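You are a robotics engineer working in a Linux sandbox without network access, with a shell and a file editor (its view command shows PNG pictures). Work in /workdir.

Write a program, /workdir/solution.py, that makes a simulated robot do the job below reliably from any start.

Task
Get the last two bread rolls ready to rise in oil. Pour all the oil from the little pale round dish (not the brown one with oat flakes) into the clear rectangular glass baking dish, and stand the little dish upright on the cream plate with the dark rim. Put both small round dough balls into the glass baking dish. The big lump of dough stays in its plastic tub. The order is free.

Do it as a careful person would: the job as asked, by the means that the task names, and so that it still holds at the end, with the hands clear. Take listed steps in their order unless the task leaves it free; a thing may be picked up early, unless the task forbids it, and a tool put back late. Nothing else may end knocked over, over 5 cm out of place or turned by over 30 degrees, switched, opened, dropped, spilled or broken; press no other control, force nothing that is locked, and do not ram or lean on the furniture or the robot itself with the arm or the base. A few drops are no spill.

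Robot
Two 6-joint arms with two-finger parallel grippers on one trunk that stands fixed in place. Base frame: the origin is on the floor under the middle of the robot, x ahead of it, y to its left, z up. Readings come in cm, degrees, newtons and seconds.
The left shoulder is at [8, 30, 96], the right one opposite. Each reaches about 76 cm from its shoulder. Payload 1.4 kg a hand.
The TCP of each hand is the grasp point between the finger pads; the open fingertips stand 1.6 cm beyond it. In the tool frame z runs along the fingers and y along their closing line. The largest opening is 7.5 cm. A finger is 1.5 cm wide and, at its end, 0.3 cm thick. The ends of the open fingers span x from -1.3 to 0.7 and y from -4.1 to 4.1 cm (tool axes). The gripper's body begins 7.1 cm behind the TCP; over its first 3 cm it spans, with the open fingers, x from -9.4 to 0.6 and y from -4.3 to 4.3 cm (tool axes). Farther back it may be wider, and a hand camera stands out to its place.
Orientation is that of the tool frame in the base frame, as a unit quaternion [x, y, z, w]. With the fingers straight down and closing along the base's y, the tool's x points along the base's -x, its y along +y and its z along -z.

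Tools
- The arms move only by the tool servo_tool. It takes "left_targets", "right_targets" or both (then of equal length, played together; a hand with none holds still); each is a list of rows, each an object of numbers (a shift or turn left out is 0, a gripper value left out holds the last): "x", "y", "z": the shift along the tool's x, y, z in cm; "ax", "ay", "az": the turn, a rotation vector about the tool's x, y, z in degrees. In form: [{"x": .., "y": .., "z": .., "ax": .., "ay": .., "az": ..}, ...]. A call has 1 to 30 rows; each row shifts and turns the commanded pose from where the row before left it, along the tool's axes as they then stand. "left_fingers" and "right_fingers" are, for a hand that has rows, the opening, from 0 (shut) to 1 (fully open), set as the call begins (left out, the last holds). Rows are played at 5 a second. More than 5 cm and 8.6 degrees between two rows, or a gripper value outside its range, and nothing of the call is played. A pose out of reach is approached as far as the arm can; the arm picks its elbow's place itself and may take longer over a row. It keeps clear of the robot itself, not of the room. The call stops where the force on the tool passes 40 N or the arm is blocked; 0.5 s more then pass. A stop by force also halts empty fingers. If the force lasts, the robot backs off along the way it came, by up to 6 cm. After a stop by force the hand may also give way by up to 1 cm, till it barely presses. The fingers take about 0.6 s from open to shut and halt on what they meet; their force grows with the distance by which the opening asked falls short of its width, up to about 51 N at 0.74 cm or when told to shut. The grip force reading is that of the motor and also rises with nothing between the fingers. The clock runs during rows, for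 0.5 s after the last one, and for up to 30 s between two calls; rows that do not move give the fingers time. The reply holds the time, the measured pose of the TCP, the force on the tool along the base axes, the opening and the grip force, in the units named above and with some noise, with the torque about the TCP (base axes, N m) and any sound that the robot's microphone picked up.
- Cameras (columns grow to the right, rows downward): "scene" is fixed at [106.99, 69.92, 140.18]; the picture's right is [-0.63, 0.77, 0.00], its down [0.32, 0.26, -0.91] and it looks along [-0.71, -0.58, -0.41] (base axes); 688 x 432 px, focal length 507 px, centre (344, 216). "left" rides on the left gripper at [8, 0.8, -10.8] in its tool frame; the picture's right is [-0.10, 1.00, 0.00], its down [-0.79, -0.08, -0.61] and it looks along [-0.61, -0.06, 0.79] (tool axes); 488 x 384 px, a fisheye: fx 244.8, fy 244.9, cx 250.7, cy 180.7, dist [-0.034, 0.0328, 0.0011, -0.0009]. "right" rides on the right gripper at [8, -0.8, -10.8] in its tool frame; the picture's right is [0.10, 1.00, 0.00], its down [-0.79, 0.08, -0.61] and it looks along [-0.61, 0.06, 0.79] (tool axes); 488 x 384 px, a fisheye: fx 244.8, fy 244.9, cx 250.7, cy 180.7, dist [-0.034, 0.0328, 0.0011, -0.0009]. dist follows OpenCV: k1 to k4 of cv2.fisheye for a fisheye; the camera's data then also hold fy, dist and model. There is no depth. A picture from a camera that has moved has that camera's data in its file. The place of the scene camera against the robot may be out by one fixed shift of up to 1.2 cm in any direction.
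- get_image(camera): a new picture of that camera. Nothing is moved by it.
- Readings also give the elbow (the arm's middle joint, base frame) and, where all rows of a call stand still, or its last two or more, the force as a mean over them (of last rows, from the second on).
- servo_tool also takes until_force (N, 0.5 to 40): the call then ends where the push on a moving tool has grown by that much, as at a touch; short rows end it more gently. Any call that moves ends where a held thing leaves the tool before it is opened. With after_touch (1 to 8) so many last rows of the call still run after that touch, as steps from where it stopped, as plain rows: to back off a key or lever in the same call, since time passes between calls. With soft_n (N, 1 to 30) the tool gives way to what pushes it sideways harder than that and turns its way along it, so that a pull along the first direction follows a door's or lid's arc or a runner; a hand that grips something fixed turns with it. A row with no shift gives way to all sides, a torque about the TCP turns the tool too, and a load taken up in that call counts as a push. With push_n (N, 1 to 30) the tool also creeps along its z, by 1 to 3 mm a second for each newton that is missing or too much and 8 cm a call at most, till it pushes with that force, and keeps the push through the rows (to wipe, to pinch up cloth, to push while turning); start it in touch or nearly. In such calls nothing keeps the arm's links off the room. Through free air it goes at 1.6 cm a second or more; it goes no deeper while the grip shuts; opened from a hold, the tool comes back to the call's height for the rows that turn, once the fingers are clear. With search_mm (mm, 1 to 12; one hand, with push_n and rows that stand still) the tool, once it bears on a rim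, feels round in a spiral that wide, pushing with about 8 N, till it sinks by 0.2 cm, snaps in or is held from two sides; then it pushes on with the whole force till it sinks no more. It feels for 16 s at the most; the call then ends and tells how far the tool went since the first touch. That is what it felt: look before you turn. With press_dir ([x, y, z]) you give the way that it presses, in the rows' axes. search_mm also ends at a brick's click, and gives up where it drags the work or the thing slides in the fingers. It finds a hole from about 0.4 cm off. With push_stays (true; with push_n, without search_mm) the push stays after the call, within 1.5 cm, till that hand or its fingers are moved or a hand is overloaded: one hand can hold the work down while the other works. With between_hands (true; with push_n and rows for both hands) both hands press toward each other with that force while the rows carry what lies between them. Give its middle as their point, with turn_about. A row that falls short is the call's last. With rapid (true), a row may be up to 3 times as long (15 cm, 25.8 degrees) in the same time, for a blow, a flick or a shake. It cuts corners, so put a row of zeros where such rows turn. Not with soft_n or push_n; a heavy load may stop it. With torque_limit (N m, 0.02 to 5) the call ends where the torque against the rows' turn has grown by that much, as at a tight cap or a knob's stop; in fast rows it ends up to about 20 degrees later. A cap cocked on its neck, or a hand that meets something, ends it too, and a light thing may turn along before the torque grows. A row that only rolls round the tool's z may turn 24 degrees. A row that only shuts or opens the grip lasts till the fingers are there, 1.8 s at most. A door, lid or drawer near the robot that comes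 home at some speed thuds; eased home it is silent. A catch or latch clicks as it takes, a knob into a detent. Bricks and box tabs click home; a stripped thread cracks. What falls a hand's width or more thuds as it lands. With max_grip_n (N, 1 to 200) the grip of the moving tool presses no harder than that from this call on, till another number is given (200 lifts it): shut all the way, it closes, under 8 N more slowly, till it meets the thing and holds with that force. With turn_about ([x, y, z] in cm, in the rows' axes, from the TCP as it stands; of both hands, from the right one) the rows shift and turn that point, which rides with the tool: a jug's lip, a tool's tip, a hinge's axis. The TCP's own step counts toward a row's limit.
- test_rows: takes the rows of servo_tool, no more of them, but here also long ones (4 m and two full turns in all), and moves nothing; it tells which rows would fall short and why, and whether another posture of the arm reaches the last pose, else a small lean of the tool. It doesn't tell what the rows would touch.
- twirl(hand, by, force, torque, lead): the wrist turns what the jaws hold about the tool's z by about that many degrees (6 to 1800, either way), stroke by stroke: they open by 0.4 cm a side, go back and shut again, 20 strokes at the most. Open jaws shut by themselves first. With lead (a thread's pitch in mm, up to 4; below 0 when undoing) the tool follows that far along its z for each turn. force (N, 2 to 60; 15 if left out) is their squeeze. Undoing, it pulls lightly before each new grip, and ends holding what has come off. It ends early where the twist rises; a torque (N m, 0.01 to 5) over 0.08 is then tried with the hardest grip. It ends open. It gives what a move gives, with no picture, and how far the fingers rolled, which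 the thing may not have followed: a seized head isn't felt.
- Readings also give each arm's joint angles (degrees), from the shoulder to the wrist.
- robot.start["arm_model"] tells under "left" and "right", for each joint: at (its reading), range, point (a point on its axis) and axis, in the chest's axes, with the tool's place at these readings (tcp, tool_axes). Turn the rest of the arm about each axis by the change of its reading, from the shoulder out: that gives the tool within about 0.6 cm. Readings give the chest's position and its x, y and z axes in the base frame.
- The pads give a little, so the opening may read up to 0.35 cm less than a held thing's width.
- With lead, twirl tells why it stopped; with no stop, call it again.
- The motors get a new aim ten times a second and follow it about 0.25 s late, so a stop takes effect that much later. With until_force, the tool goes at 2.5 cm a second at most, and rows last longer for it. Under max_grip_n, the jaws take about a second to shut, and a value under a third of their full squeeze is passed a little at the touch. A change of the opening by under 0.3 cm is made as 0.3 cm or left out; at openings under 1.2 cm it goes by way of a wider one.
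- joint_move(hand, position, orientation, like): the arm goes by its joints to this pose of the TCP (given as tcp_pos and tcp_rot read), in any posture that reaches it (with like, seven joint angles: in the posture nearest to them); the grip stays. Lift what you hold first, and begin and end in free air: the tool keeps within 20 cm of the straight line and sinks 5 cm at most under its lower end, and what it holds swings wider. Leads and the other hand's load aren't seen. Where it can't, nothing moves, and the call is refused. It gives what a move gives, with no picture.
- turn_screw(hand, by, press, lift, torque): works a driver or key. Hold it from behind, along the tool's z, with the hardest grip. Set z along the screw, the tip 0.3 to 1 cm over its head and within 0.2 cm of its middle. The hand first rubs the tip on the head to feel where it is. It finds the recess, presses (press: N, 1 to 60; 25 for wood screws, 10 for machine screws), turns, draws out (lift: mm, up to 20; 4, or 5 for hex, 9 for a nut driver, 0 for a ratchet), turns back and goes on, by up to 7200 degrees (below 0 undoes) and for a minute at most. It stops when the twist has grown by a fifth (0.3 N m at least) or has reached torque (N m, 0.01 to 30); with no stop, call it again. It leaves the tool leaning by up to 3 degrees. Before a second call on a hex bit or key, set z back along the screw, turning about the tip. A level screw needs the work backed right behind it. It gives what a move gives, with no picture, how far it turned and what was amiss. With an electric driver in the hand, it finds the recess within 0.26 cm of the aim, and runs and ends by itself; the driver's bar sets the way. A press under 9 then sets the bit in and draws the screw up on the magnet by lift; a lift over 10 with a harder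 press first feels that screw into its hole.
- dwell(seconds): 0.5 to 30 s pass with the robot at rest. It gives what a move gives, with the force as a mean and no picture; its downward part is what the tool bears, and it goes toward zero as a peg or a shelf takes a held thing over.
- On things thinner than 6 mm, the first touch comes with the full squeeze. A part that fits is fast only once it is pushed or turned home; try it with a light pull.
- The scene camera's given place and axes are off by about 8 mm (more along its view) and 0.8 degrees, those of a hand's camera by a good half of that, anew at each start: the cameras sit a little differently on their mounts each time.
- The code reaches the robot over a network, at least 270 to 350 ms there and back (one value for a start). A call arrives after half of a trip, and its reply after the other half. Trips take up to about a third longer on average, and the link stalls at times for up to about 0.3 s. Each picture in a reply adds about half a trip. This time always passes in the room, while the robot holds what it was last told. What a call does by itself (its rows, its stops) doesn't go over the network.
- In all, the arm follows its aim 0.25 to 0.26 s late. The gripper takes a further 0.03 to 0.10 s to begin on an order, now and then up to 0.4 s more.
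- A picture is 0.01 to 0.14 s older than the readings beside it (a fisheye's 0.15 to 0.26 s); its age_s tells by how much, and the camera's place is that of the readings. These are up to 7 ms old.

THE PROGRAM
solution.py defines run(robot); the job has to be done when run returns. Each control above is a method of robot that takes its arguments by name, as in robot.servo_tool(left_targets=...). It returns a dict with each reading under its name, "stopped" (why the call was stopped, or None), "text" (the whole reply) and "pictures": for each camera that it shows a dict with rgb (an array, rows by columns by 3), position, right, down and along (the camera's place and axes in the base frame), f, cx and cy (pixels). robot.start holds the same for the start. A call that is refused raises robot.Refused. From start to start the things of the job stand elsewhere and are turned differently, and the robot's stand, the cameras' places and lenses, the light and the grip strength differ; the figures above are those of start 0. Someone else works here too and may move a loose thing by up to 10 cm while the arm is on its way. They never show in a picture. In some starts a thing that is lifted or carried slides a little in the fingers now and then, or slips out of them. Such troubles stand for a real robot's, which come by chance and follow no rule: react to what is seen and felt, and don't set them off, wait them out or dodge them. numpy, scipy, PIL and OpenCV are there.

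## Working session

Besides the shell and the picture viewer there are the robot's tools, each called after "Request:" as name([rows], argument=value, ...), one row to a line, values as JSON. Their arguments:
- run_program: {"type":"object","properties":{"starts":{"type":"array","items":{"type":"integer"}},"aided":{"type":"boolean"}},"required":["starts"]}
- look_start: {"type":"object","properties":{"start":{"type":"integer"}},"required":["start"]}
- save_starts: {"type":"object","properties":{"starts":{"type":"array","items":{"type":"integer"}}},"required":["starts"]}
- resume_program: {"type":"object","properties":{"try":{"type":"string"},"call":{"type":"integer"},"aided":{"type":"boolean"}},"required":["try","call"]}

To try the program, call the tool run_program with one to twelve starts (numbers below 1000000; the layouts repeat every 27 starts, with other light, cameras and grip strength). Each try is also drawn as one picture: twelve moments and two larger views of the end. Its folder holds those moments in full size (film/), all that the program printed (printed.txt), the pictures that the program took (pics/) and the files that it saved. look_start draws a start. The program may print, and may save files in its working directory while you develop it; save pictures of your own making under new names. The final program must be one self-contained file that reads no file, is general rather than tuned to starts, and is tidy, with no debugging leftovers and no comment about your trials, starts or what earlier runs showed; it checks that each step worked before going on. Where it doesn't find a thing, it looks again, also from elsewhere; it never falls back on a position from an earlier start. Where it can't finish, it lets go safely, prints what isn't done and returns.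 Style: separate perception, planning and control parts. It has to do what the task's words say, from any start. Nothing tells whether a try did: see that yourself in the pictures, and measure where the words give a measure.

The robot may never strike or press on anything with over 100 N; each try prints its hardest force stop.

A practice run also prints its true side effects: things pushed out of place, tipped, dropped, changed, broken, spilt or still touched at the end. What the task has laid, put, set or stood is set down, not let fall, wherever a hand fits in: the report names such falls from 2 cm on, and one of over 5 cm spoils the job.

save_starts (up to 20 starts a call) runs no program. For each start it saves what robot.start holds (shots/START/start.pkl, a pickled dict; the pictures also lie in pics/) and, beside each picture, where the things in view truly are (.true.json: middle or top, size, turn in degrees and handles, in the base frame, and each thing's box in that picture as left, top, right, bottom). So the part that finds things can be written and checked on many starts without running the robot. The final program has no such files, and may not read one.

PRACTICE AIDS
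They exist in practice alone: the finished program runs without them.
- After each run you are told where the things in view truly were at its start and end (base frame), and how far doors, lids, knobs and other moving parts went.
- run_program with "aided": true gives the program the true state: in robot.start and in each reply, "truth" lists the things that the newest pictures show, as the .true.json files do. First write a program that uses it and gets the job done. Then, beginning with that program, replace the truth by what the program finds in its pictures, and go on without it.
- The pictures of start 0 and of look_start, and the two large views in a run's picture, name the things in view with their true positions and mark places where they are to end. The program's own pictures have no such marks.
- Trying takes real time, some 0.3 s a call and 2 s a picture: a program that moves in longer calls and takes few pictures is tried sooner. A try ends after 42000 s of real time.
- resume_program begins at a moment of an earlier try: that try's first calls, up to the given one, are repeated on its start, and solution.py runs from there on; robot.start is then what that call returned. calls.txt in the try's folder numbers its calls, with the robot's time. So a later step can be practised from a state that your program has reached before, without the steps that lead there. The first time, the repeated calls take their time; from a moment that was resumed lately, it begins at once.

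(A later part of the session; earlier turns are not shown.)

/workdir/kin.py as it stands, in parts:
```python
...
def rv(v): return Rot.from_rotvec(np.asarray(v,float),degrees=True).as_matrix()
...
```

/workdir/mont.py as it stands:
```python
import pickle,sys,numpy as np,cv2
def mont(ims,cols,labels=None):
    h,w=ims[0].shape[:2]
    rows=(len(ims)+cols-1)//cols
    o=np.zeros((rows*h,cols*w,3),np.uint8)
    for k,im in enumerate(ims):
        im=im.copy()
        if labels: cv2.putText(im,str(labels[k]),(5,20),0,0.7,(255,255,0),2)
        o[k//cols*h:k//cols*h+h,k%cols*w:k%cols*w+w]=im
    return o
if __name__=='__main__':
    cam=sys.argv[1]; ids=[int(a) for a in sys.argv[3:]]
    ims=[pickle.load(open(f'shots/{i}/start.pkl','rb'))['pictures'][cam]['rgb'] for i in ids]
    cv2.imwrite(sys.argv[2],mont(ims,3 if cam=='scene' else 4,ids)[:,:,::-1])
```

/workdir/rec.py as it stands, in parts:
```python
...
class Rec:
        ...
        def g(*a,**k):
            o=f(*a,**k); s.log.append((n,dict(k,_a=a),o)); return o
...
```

```bash
cd /workdir; ls -R runs/003_start17 | head -50; cut -c1-900 runs/003_start17/printed.txt | head -40; cat runs/003_start17/calls.txt | cut -c1-200; python3 - <<'E'
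import pickle
L=pickle.load(open('runs/003_start17/log.pkl','rb'))
for n,k,o in L[1:9]:
    print(n,{a:(b if len(str(b))<100 else (len(b),b[0])) for a,b in k.items()})
    print('   ',{a:b for a,b in o.items() if a not in('truth','pictures','text') and (a.startswith('left_t') or a.startswith('left_j') or not a.startswith(('left','right','chest')))})
E
```

```text
runs/003_start17:
calls.txt
film
film.png
log.pkl
pics
printed.txt
solution.py

runs/003_start17/film:
00_0s.png
01_0s.png
02_6s.png
03_6s.png
04_12s.png
05_12s.png
06_19s.png
07_19s.png
08_24s.png
09_24s.png
10_24s.png
11_24s.png

runs/003_start17/pics:
000_left.json
000_left.png
000_right.json
000_right.png
000_scene.json
000_scene.png
008_left.json
008_left.png
010_left.json
010_left.png
013_left.json
013_left.png
017_left.json
017_left.png
020_right.json
020_right.png
022_right.json
022_right.png
024_scene.json
024_scene.png
left t 0.9 cmd [30.71 30.17 88.5 ] err [0.01 0.01 0.  ] [0. 0. 0.] F [-0.2, 0.1, 0.1] None []
left t 1.9 cmd [30.71 30.17 88.5 ] err [0.01 0.01 0.  ] [0. 0. 0.] F [0.1, 0.5, -0.3] None []
time_s: 1.9
left_tcp_pos: [30.72, 30.18, 88.5]
left_tcp_rot: [0.002, 1.0, 0.003, 0.003]
left_wrist_force: [0.1, 0.5, -0.3]
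left_mean force: [-0.12, -0.11, -0.11]
left_moment: [0.03, 0.01, 0.01]
left_gripper_width: 7.49
left_grasp_force: 0.1
left_joint angles: [-0.1, 7.9, 0.0, 118.2, 53.6, 90.4, -0.3]
left_elbow: [11.59, 30.0, 122.19]
right_tcp_pos: [39.71, -30.33, 88.44]
right_tcp_rot: [0.0, 1.0, -0.004, 0.0]
right_wrist_force: [0.4, 0.9, 0.4]
right_mean force: [-0.17, -0.16, -0.12]
right_moment: [0.03, -0.01, -0.03]
right_gripper_width: 7.49
right_grasp_force: 0.1
right_joint angles: [-0.3, 26.8, 0.0, 93.3, 59.9, 90.4, -0.4]
right_elbow: [19.91, -30.1, 119.59]
left joints allow a turn about the tool's z of: [120.0, -120.0]
chest position: [0.01, -0.01, 95.99]
chest axes: [[1.0, 0.0, 0.0], [0.0, 1.0, 0.0], [0.0, 0.0, 1.0]]
dict_keys(['stopped', 'text', 'time_s', 'left_tcp_pos', 'left_tcp_rot', 'left_wrist_force', 'left_mean force', 'left_moment', 'left_gripper_width', 'left_grasp_force', 'left_joint angles', 'left_elbow', 'right_tcp_pos', 'right_tcp_rot', 'right_wrist_force', 'right_mean force', 'right_moment', 'right_gripper_width', 'right_grasp_force', 'right_joint angles', 'right_elbow', "left joints allow a turn about the tool's z of", 'chest position', 'chest axes', 'truth', 'pictures'])
{'stopped': None, 'text': 'left hand would fall short: row 2 (row 2: joint 4 at its end (1 is at the shoulder); short by 58.0 cm and 0.0 degrees; no clear posture reaches the last pose from here)', 'left hand would fall short': 'row 2 (row 2: joint 4 at its end (1 is at the shoulder); short by 58.0 cm and 0.0 degrees; no clear posture reaches the last pose from here)', 'truth': [{'name': 'oil dish', 'centre': [53.9, -15.5, 91.5], 'size': [8.5, 8.3, 3.0], 'yaw': 51.0, 'tilt': 0, 'foot_top_z': [90.0, 93.0]}, {'name': 'glass baking dish', 'centre': [63.8, 17.9, 92.7], 'size': [39.4, 23.8, 5.5], 'yaw': 172.0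, 'tilt': 0, 'foot_top_z': [90.0, 95.5]}, {'name': 'side plate', 'centre': [72.0, -10.0, 90.9], 'size': [17.8, 17.8, 1.9], 'yaw': -90.0, 'tilt': 0, 'foot_top_z': [90.0, 91.9]}, {'name': 'dough ball', 'centre': [70.9, 36.1, 91.5], 'corners': [[73.4, 34.9, 91.3], [72.9, 37.6, 90.7], [69.1, 
left t 4.3 cmd [ 30.71  30.17 106.  ] err [-0.12  0.04 -2.66] [0. 0. 0.] F [-2.3, -0.3, -2.6] None []
right t 6.2 cmd [ 39.71 -30.31 106.  ] err [-0.08 -0.03 -5.12] [0. 0. 0.] F [-2.2, -0.2, -1.8] None []
left t 7.5 cmd [ 40.  32. 112.] err [-6.39 -1.3  -6.74] [0.45 9.16 0.06] F [-5.5, -1.8, -4.3] None []
taken dict_keys(['stopped', 'text', 'taken', 'truth', 'pictures'])
left t 9.4 cmd [ 42.  32. 116.] err [-5.78 -1.24 -7.52] [ 0.5  10.55 -0.1 ] F [-2.1, -0.7, -4.7] None []
left t 11.6 cmd [ 50.  32. 108.] err [-7.03 -1.18 -7.82] [ 0.61  8.68 -0.07] F [0.2, 0.6, 0.8] None []
left t 13.2 cmd [ 50.  32. 108.] err [-7.03 -1.17 -7.83] [ 0.61  8.68 -0.07] F [-0.3, -0.2, 0.8] None []
left t 14.3 cmd [ 50.  32. 108.] err [-7.04 -1.17 -7.84] [ 0.61  8.68 -0.07] F [-0.4, 0.1, 2.3] None []
left t 16.2 cmd [ 38.  40. 110.] err [-6.44 -1.46 -6.8 ] [-0.2   9.64 -0.12] F [-2.5, -3.6, -3.4] None []
right t 18.6 cmd [ 38. -18. 112.] err [-0.18 -0.06 -5.55] [-0.15  1.1  -0.02] F [-3.1, -2.3, -4.7] None []
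right t 21.0 cmd [ 42. -15. 106.] err [ 0.05 -0.1  -5.12] [-0.17  0.3   0.19] F [5.2, 0.5, 3.0] None []
time_s: 23.4
left_tcp_pos: [31.54, 38.57, 103.23]
left_tcp_rot: [-0.085, 0.996, 0.013, 0.003]
1 0.9 s servo_tool
2 1.9 s servo_tool
3 2.3 s test_rows
4 4.3 s servo_tool
5 6.2 s servo_tool
6 7.5 s servo_tool
7 7.8 s get_image
8 9.4 s servo_tool
9 9.8 s get_image
10 11.6 s servo_tool
11 12.0 s get_image
12 13.2 s servo_tool
13 14.3 s servo_tool
14 16.2 s servo_tool
15 16.6 s get_image
16 18.6 s servo_tool
17 18.9 s get_image
18 21.0 s servo_tool
19 21.3 s get_image
20 23.4 s dwell
21 23.7 s get_image
servo_tool {'left_targets': [{'x': 0.0, 'y': 0.0, 'z': 0.0, 'ax': 0.0, 'ay': 0.0, 'az': 0.0}], '_a': ()}
    {'stopped': None, 'time_s': 0.9, 'left_tcp_pos': [30.72, 30.18, 88.5], 'left_tcp_rot': [0.002, 1.0, 0.003, 0.003], 'left_joint angles': [-0.1, 7.9, 0.0, 118.2, 53.6, 90.4, -0.3]}
servo_tool {'left_targets': [{'x': 0.0, 'y': 0.0, 'z': 0.0, 'ax': 0.0, 'ay': 0.0, 'az': 0.0}], '_a': ()}
    {'stopped': None, 'time_s': 1.9, 'left_tcp_pos': [30.72, 30.18, 88.5], 'left_tcp_rot': [0.002, 1.0, 0.003, 0.003], 'left_joint angles': [-0.1, 7.9, 0.0, 118.2, 53.6, 90.4, -0.3]}
test_rows {'left_targets': [{'z': -15}, {'x': -60}], '_a': ()}
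    {'stopped': None}
servo_tool {'left_targets': (6, {'x': -0.017464615778452878, 'y': 0.017534614238486755, 'z': -2.9165616689766165, 'ax': 0.0, 'ay': 0.0, 'az': 0.0}), '_a': ()}
    {'stopped': None, 'time_s': 4.3, 'left_tcp_pos': [30.59, 30.21, 103.34], 'left_tcp_rot': [0.002, 1.0, 0.003, 0.003], 'left_joint angles': [-0.1, 4.7, 0.0, 87.5, 87.5, 90.4, -0.4]}
servo_tool {'right_targets': (6, {'x': 2.3412935313433012e-05, 'y': -0.02341293531343301, 'z': -2.9265730149254146, 'ax': 0.0, 'ay': 0.0, 'az': 0.0}), '_a': ()}
    {'stopped': None, 'time_s': 6.2, 'left_tcp_pos': [30.6, 30.21, 103.34], 'left_tcp_rot': [0.002, 1.0, 0.003, 0.003], 'left_joint angles': [-0.1, 4.7, 0.0, 87.5, 87.5, 90.4, -0.4]}
servo_tool {'left_targets': (4, {'x': -2.3295832241690686, 'y': 0.4757538984142345, 'z': -1.4832439886322504, 'ax': 0.07794144695981088, 'ay': -3.6640406765370095, 'az': -0.06820871601110261}), '_a': ()}
    {'stopped': None, 'time_s': 7.5, 'left_tcp_pos': [33.61, 30.7, 105.26], 'left_tcp_rot': [0.0, 0.999, 0.004, 0.051], 'left_joint angles': [-1.1, 7.5, 0.0, 79.1, 87.6, 90.4, -1.2]}
get_image {'camera': 'left', '_a': ()}
    {'stopped': None, 'taken': ''}
servo_tool {'left_targets': (3, {'x': -0.9890426109960732, 'y': 0.0, 'z': -1.1153550716504104, 'ax': 0.0, 'ay': -4.999999999999999, 'az': 0.0}), '_a': ()}
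    {'stopped': None, 'time_s': 9.4, 'left_tcp_pos': [36.22, 30.76, 108.48], 'left_tcp_rot': [0.002, 0.986, 0.004, 0.169], 'left_joint angles': [-1.3, 2.8, 0.0, 77.1, 80.6, 90.0, -1.5]}
```

```bash
cd /workdir; cat > logv.py <<'E'
import pickle,sys,cv2,numpy as np
from mont import mont
def load(run):
    import glob
    d=sorted(glob.glob(f'runs/{run}*'))[-1]
    return pickle.load(open(d+'/log.pkl','rb'))
def pics(L,cam=None):
    out=[]
    for i,(n,k,o) in enumerate(L):
        for c,p in o.get('pictures',{}).items():
            if (cam is None and c!='scene') or c==cam: out.append((i,c,p))
    return out
if __name__=='__main__':
    L=load(sys.argv[1]); cam=sys.argv[2] if sys.argv[2]!='h' else None
    P=[p for p in pics(L,cam) if p[0]>0]
    if len(sys.argv)>3: P=[p for p in P if p[0] in map(int,sys.argv[3:])]
    cv2.imwrite('v/a.png',mont([p['rgb'] for i,c,p in P],min(len(P),3 if cam=='scene' or len(P)<=6 else 4),[f'{i}{c[0]}' for i,c,p in P])[:,:,::-1])
E
python3 logv.py 003 h
```

```text
(no output)
```

View /workdir/v/a.png

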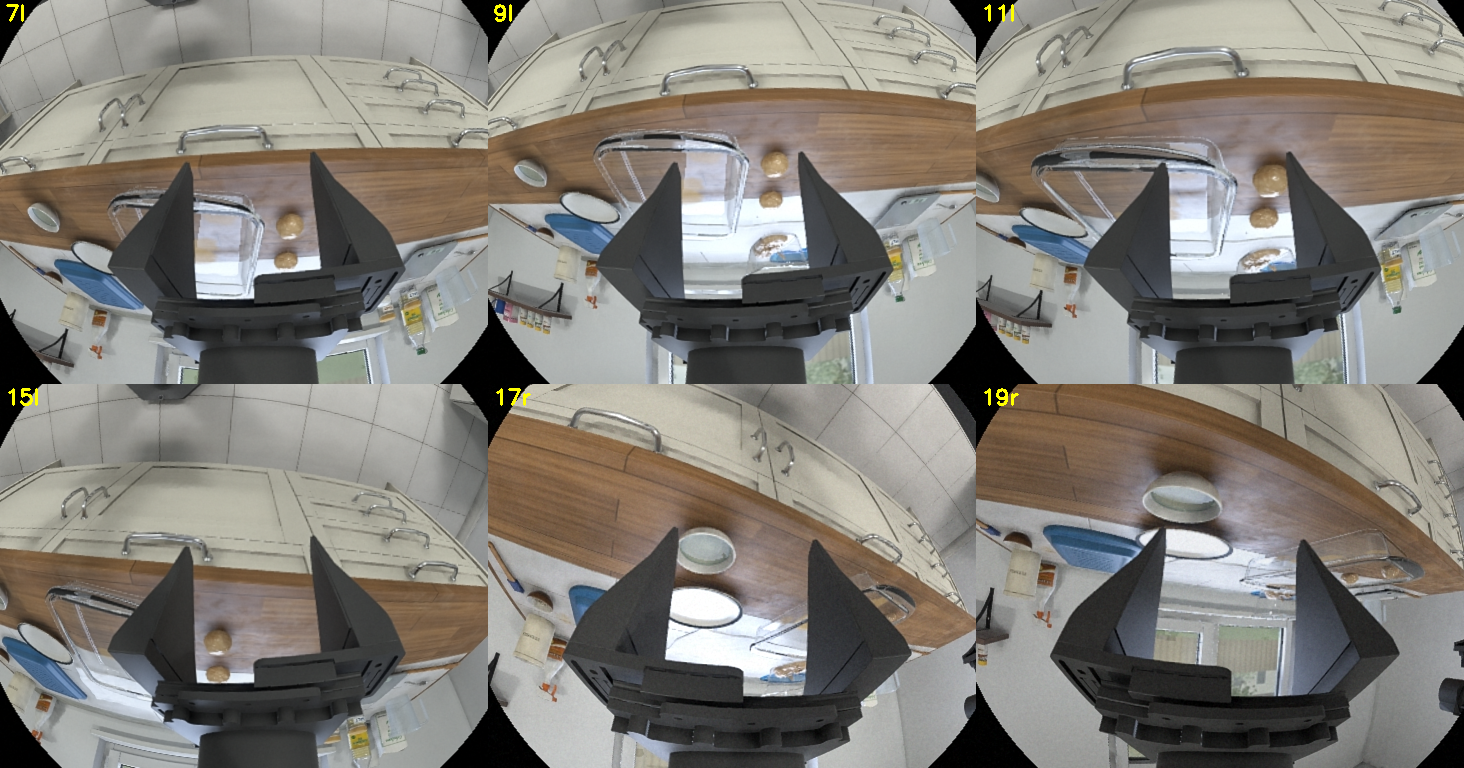

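```bash
cd /workdir; cat > cam.py <<'E'
import numpy as np, cv2
class Cam:
    def __init__(s,p):
        s.rgb=p['rgb']; s.pos=np.array(p['position'],float)
        s.R=np.array([p['right'],p['down'],p['along']],float).T
        s.f=np.array([p['f'],p.get('fy',p['f'])]); s.c=np.array([p['cx'],p['cy']]); s.k=p.get('dist')
    def proj(s,P):
        X=(np.asarray(P,float)-s.pos)@s.R
        if s.k is None: return X[...,:2]/X[...,2:]*s.f+s.c-0.5
        r=np.hypot(X[...,0],X[...,1])+1e-9; t=np.arctan2(r,X[...,2]); t2=t*t;k=s.k
        d=t*(1+t2*(k[0]+t2*(k[1]+t2*(k[2]+t2*k[3]))))
        return X[...,:2]*(d/r)[...,None]*s.f+s.c-0.5
    def ray(s,uv):
        m=(np.asarray(uv,float)+0.5-s.c)/s.f
        if s.k is None: X=np.concatenate([m,np.ones_like(m[...,:1])],-1)
        else:
            d=np.hypot(m[...,0],m[...,1])+1e-9;t=d.copy();k=s.k
            for i in range(8):
                t2=t*t; t=d/(1+t2*(k[0]+t2*(k[1]+t2*(k[2]+t2*k[3]))))
            X=np.concatenate([m*(np.sin(t)/d)[...,None],np.cos(t)[...,None]],-1)
        X=X@s.R.T
        return X/np.linalg.norm(X,axis=-1,keepdims=True)
    def hit(s,uv,z):
        r=s.ray(uv); return s.pos+r*((z-s.pos[2])/r[...,2])[...,None]
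def circ(c,r,z,n=60):
    a=np.linspace(0,2*np.pi,n,endpoint=False)
    return np.c_[c[0]+r*np.cos(a),c[1]+r*np.sin(a),np.full(n,z)]
def rrect(c,yaw,a,b,r,z,n=8):
    pts=[]
    for k,(sx,sy) in enumerate([(1,1),(-1,1),(-1,-1),(1,-1)]):
        t=np.linspace(0,np.pi/2,n)+k*np.pi/2
        pts.append(np.c_[sx*(a-r)+r*np.cos(t),sy*(b-r)+r*np.sin(t)])
    p=np.concatenate(pts); p=np.r_[p,p[:1]]
    d=np.r_[0,np.cumsum(np.linalg.norm(np.diff(p,axis=0),axis=1))]; u=np.linspace(0,d[-1],160,endpoint=False)
    p=np.c_[np.interp(u,d,p[:,0]),np.interp(u,d,p[:,1])]
    y=np.radians(yaw); R=np.array([[np.cos(y),-np.sin(y)],[np.sin(y),np.cos(y)]])
    return np.c_[p@R.T+np.array(c[:2]),np.full(len(p),z)]
def draw(im,uv,sc=1,col=(0,255,0),closed=True):
    cv2.polylines(im,[np.round(((uv+0.5)*sc-0.5)*16).astype(np.int32)],closed,col,1,cv2.LINE_AA,4)
def overlay(p,truth,sc=2):
    C=Cam(p); im=cv2.resize(p['rgb'],None,fx=sc,fy=sc,interpolation=cv2.INTER_CUBIC)
    for t in truth:
        n=t['name']
        if n=='oil dish': draw(im,C.proj(circ(t['centre'],4.2,t['foot_top_z'][1])),sc)
        if n=='side plate': draw(im,C.proj(circ(t['centre'],8.9,91.9)),sc)
        if n=='dough ball': draw(im,C.proj(circ(t['centre'],2.4,t['centre'][2])),sc)
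        if n=='glass baking dish': draw(im,C.proj(rrect(t['centre'],t['yaw'],19.7,11.9,5,95.5)),sc)
    return im
E
python3 - <<'E'
from cam import *; from logv import *
L=load('003')
ims=[overlay(L[i][2]['pictures'][c],L[0][2]['truth'])[100:560] for i,c in((9,'left'),(11,'left'),(17,'right'),(19,'right'))]
cv2.imwrite('v/a.png',mont(ims,2)[:,:,::-1])
E
```

```text
(no output)
```

View /workdir/v/a.png

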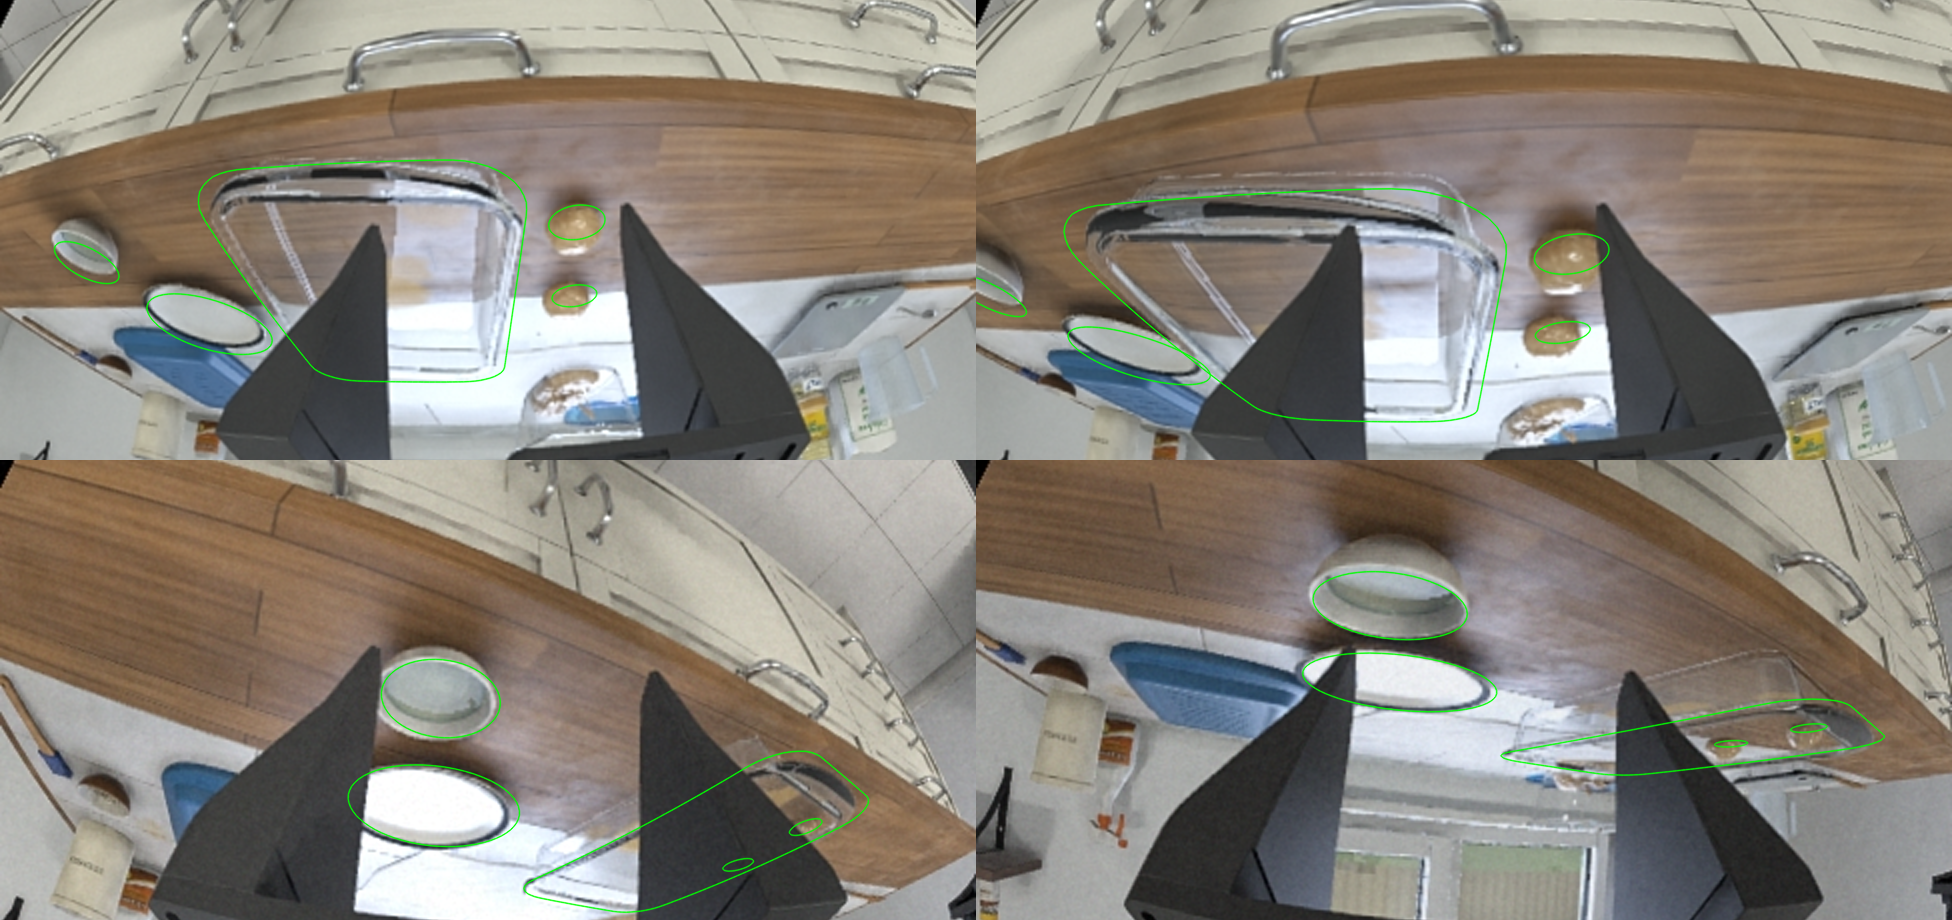

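```bash
cd /workdir; python3 - <<'E'
from cam import *; from logv import *; from kin import *
ims=[]
for i,h in ((37,'left'),(37,'right'),(1,'left'),(24,'right'),(9,'right'),(24,'left')):
    s=pickle.load(open(f'shots/{i}/start.pkl','rb'))
    C=Cam(s['pictures']['scene']); p=np.array(s[h+'_tcp_pos']); R=Rot.from_quat(s[h+'_tcp_rot']).as_matrix()
    c=C.proj(p+R@[-1,0,-7]); sc=560/ (32*C.f[0]/((p-C.pos)@C.R[:,2]))
    M=np.array([[sc,0,280-sc*c[0]],[0,sc,280-sc*c[1]]])
    im=cv2.warpAffine((255*(C.rgb/255.)**0.6).astype(np.uint8),M,(560,560),flags=cv2.INTER_CUBIC)
    def d(pts,col=(0,255,0),closed=True):
        uv=C.proj(np.array(pts)@R.T+p); draw(im,uv@M[:,:2].T+M[:,2],1,col,closed)
    for y in(-3.75,3.75): d([[-1.3,y,1.6],[0.7,y,1.6],[0.7,y,0],[-1.3,y,0]])
    d([[-9.4,-4.3,-7.1],[0.6,-4.3,-7.1],[0.6,4.3,-7.1],[-9.4,4.3,-7.1]],(255,0,0))
    d([[7,0.8,-9.8],[9,0.8,-9.8],[9,0.8,-11.8],[7,0.8,-11.8]],(255,255,0))
    ims.append(im)
cv2.imwrite('v/a.png',mont(ims,3)[:,:,::-1])
E
```

```text
(no output)
```

View /workdir/v/a.png

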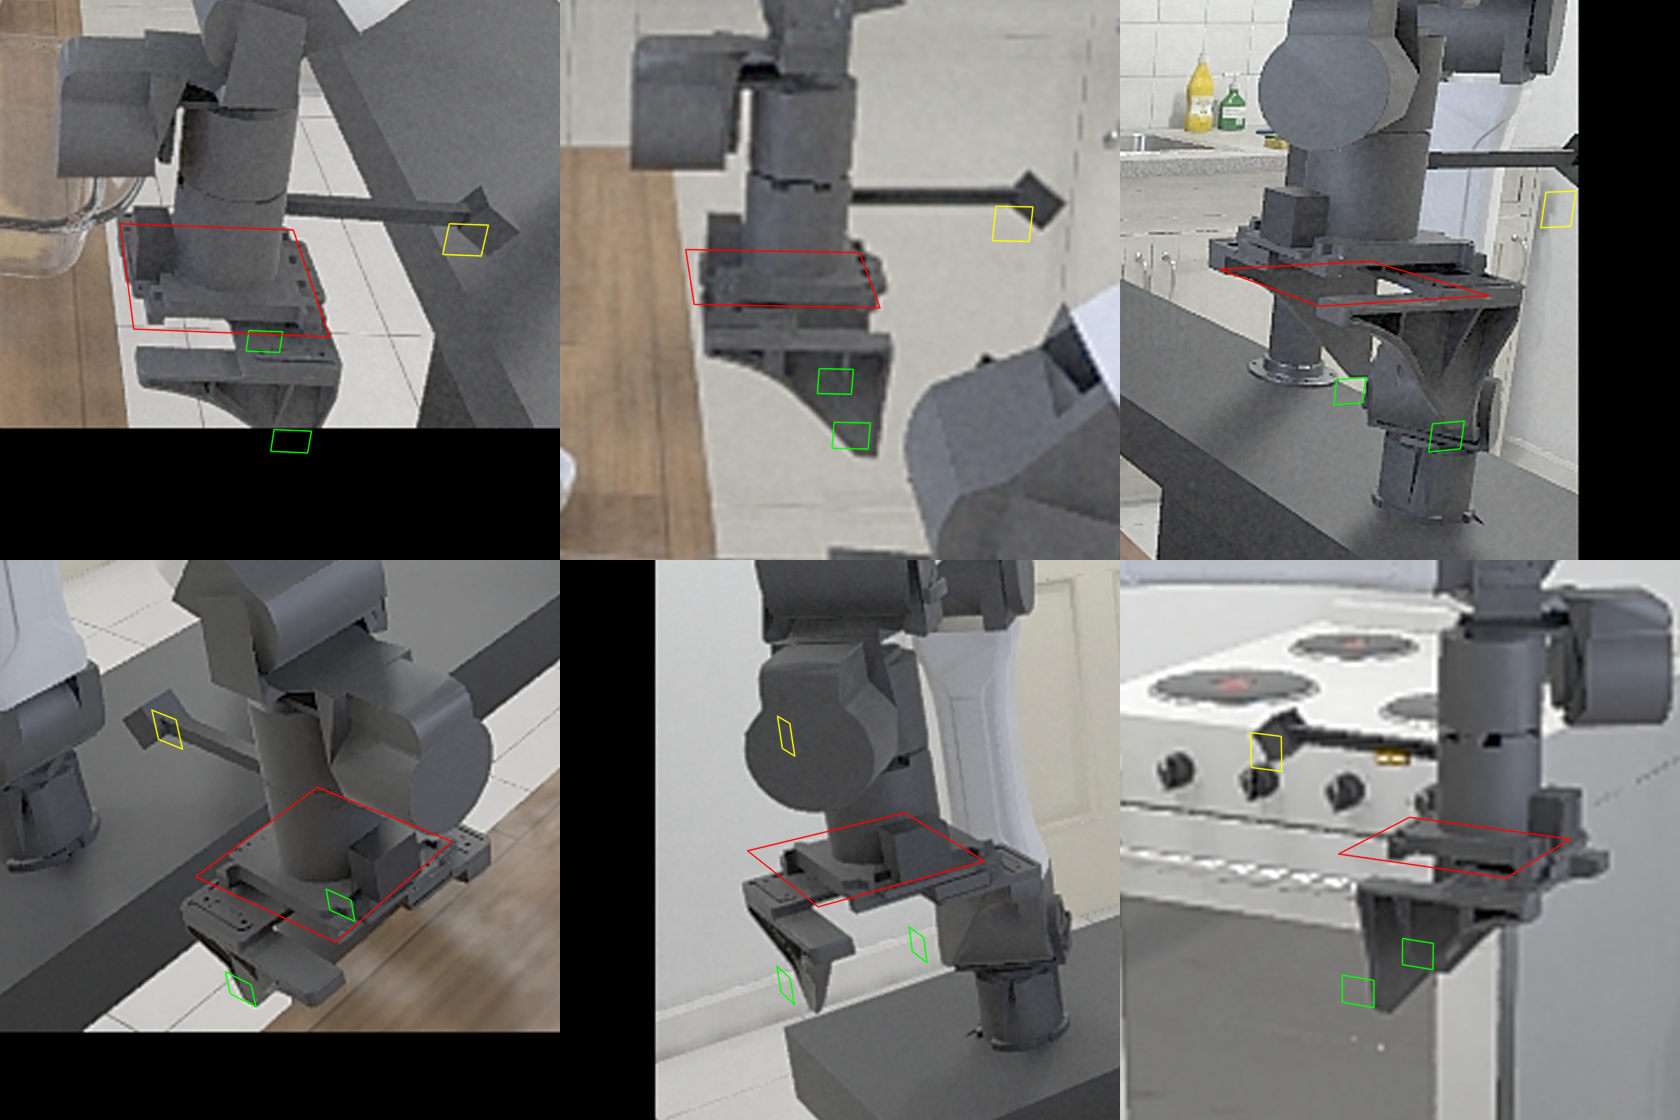

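```bash
cd /workdir; python3 - <<'E'
from cam import *; from logv import *; from kin import *
np.set_printoptions(precision=2,suppress=True)
ims=[]
for i,h in ((10,'left'),(19,'left'),(4,'right'),(18,'right')):
    s=pickle.load(open(f'shots/{i}/start.pkl','rb'))
    C=Cam(s['pictures'][h]); p=np.array(s[h+'_tcp_pos']); R=Rot.from_quat(s[h+'_tcp_rot']).as_matrix()
    print(i,h,R.T@(C.pos-p),(R.T@C.R).T.ravel(),C.f,C.c,C.k)
    sc=2.4
    im=cv2.resize((255*(C.rgb/255.)**0.6).astype(np.uint8),None,fx=sc,fy=sc,interpolation=cv2.INTER_CUBIC)
    def d(pts,col=(0,255,0),closed=True):
        uv=C.proj(np.array(pts)@R.T+p); draw(im,uv,sc,col,closed)
    for g in(-1,1):
        d([[0.5,g*3.75,1.6],[0.7,g*3.75,0],[1.0,g*3.75,-4.3],[1.0,g*7,-4.3],[0.7,g*4.7,0],[0.5,g*4.1,1.6]])
    ims.append(im[300:860,180:1060])
cv2.imwrite('v/a.png',mont(ims,2)[:,:,::-1])
E
```

```text
10 left [  8.03   0.86 -10.77] [-0.1   1.    0.   -0.79 -0.08 -0.61 -0.61 -0.06  0.79] [244.8 244.9] [250.7 180.7] [-0.03  0.03  0.   -0.  ]
19 left [  7.97   0.86 -10.81] [-0.1   1.   -0.   -0.79 -0.08 -0.61 -0.61 -0.06  0.79] [244.8 244.9] [250.7 180.7] [-0.03  0.03  0.   -0.  ]
4 right [  8.02  -0.7  -10.83] [ 0.1   1.   -0.   -0.79  0.08 -0.61 -0.61  0.06  0.79] [244.8 244.9] [250.7 180.7] [-0.03  0.03  0.   -0.  ]
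18 right [  8.1   -0.79 -10.87] [ 0.1   1.    0.   -0.79  0.08 -0.61 -0.61  0.06  0.79] [244.8 244.9] [250.7 180.7] [-0.03  0.03  0.   -0.  ]
```

View /workdir/v/a.png

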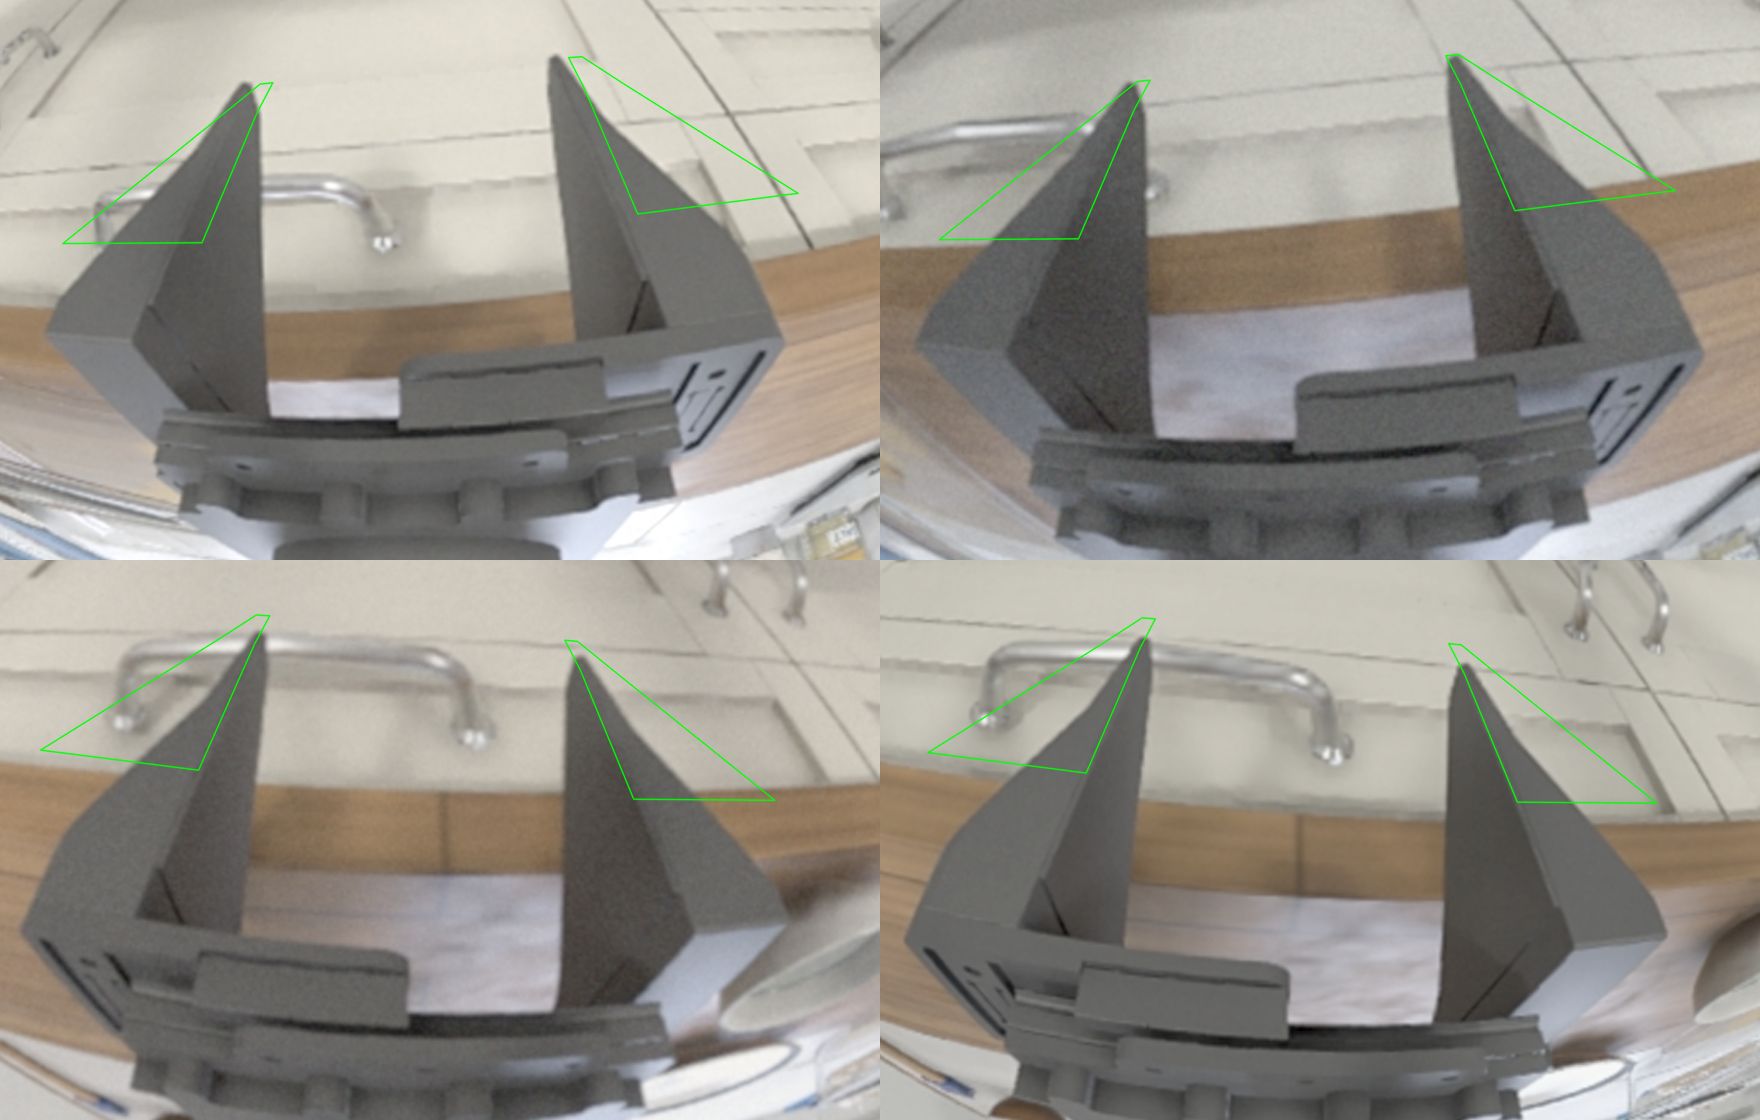

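```bash
cd /workdir; cat > data.py <<'E'
import pickle,json,os
def shot(i):
    s=pickle.load(open(f'shots/{i}/start.pkl','rb'))
    t={}
    for c in('scene','left','right'):
        for th in json.load(open(f'shots/{i}/pics/000_{c}.true.json'))['things']:
            t[(th['name'],str(th.get('centre')))]=th
    return s,tdict(t.values())
def tdict(ths):
    T={'balls':[]}
    for th in ths:
        n=th['name']
        if n=='oil dish':T['bowl']=th
        elif n=='side plate':T['plate']=th
        elif n=='glass baking dish':T['glass']=th
        elif n=='dough ball':T['balls'].append(th)
    return T
def ids(): return sorted(int(d) for d in os.listdir('shots'))
E
python3 - <<'E'
from cam import *; from logv import *; from kin import *; from data import *
ims=[]
for i in (3,7,10,17,19,24,2,13):
    s,T=shot(i); C=Cam(s['pictures']['scene']); g=T['glass']
    X,Y=np.meshgrid(np.arange(-25,25,0.1),np.arange(-17,17,0.1))
    P=np.stack([X,Y,0*X],-1)@rv([0,0,g['yaw']]).T+[*g['centre'][:2],95.3]
    uv=C.proj(P).astype(np.float32)
    im=cv2.remap(C.rgb,uv[...,0],uv[...,1],cv2.INTER_CUBIC)
    for x in range(-20,21,5):
        for y in range(-15,16,5): cv2.circle(im,((x+25)*10,(y+17)*10),1,(255,0,0),-1)
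    ims.append(im)
cv2.imwrite('v/a.png',mont(ims,4)[:,:,::-1])
E
```

```text
(no output)
```

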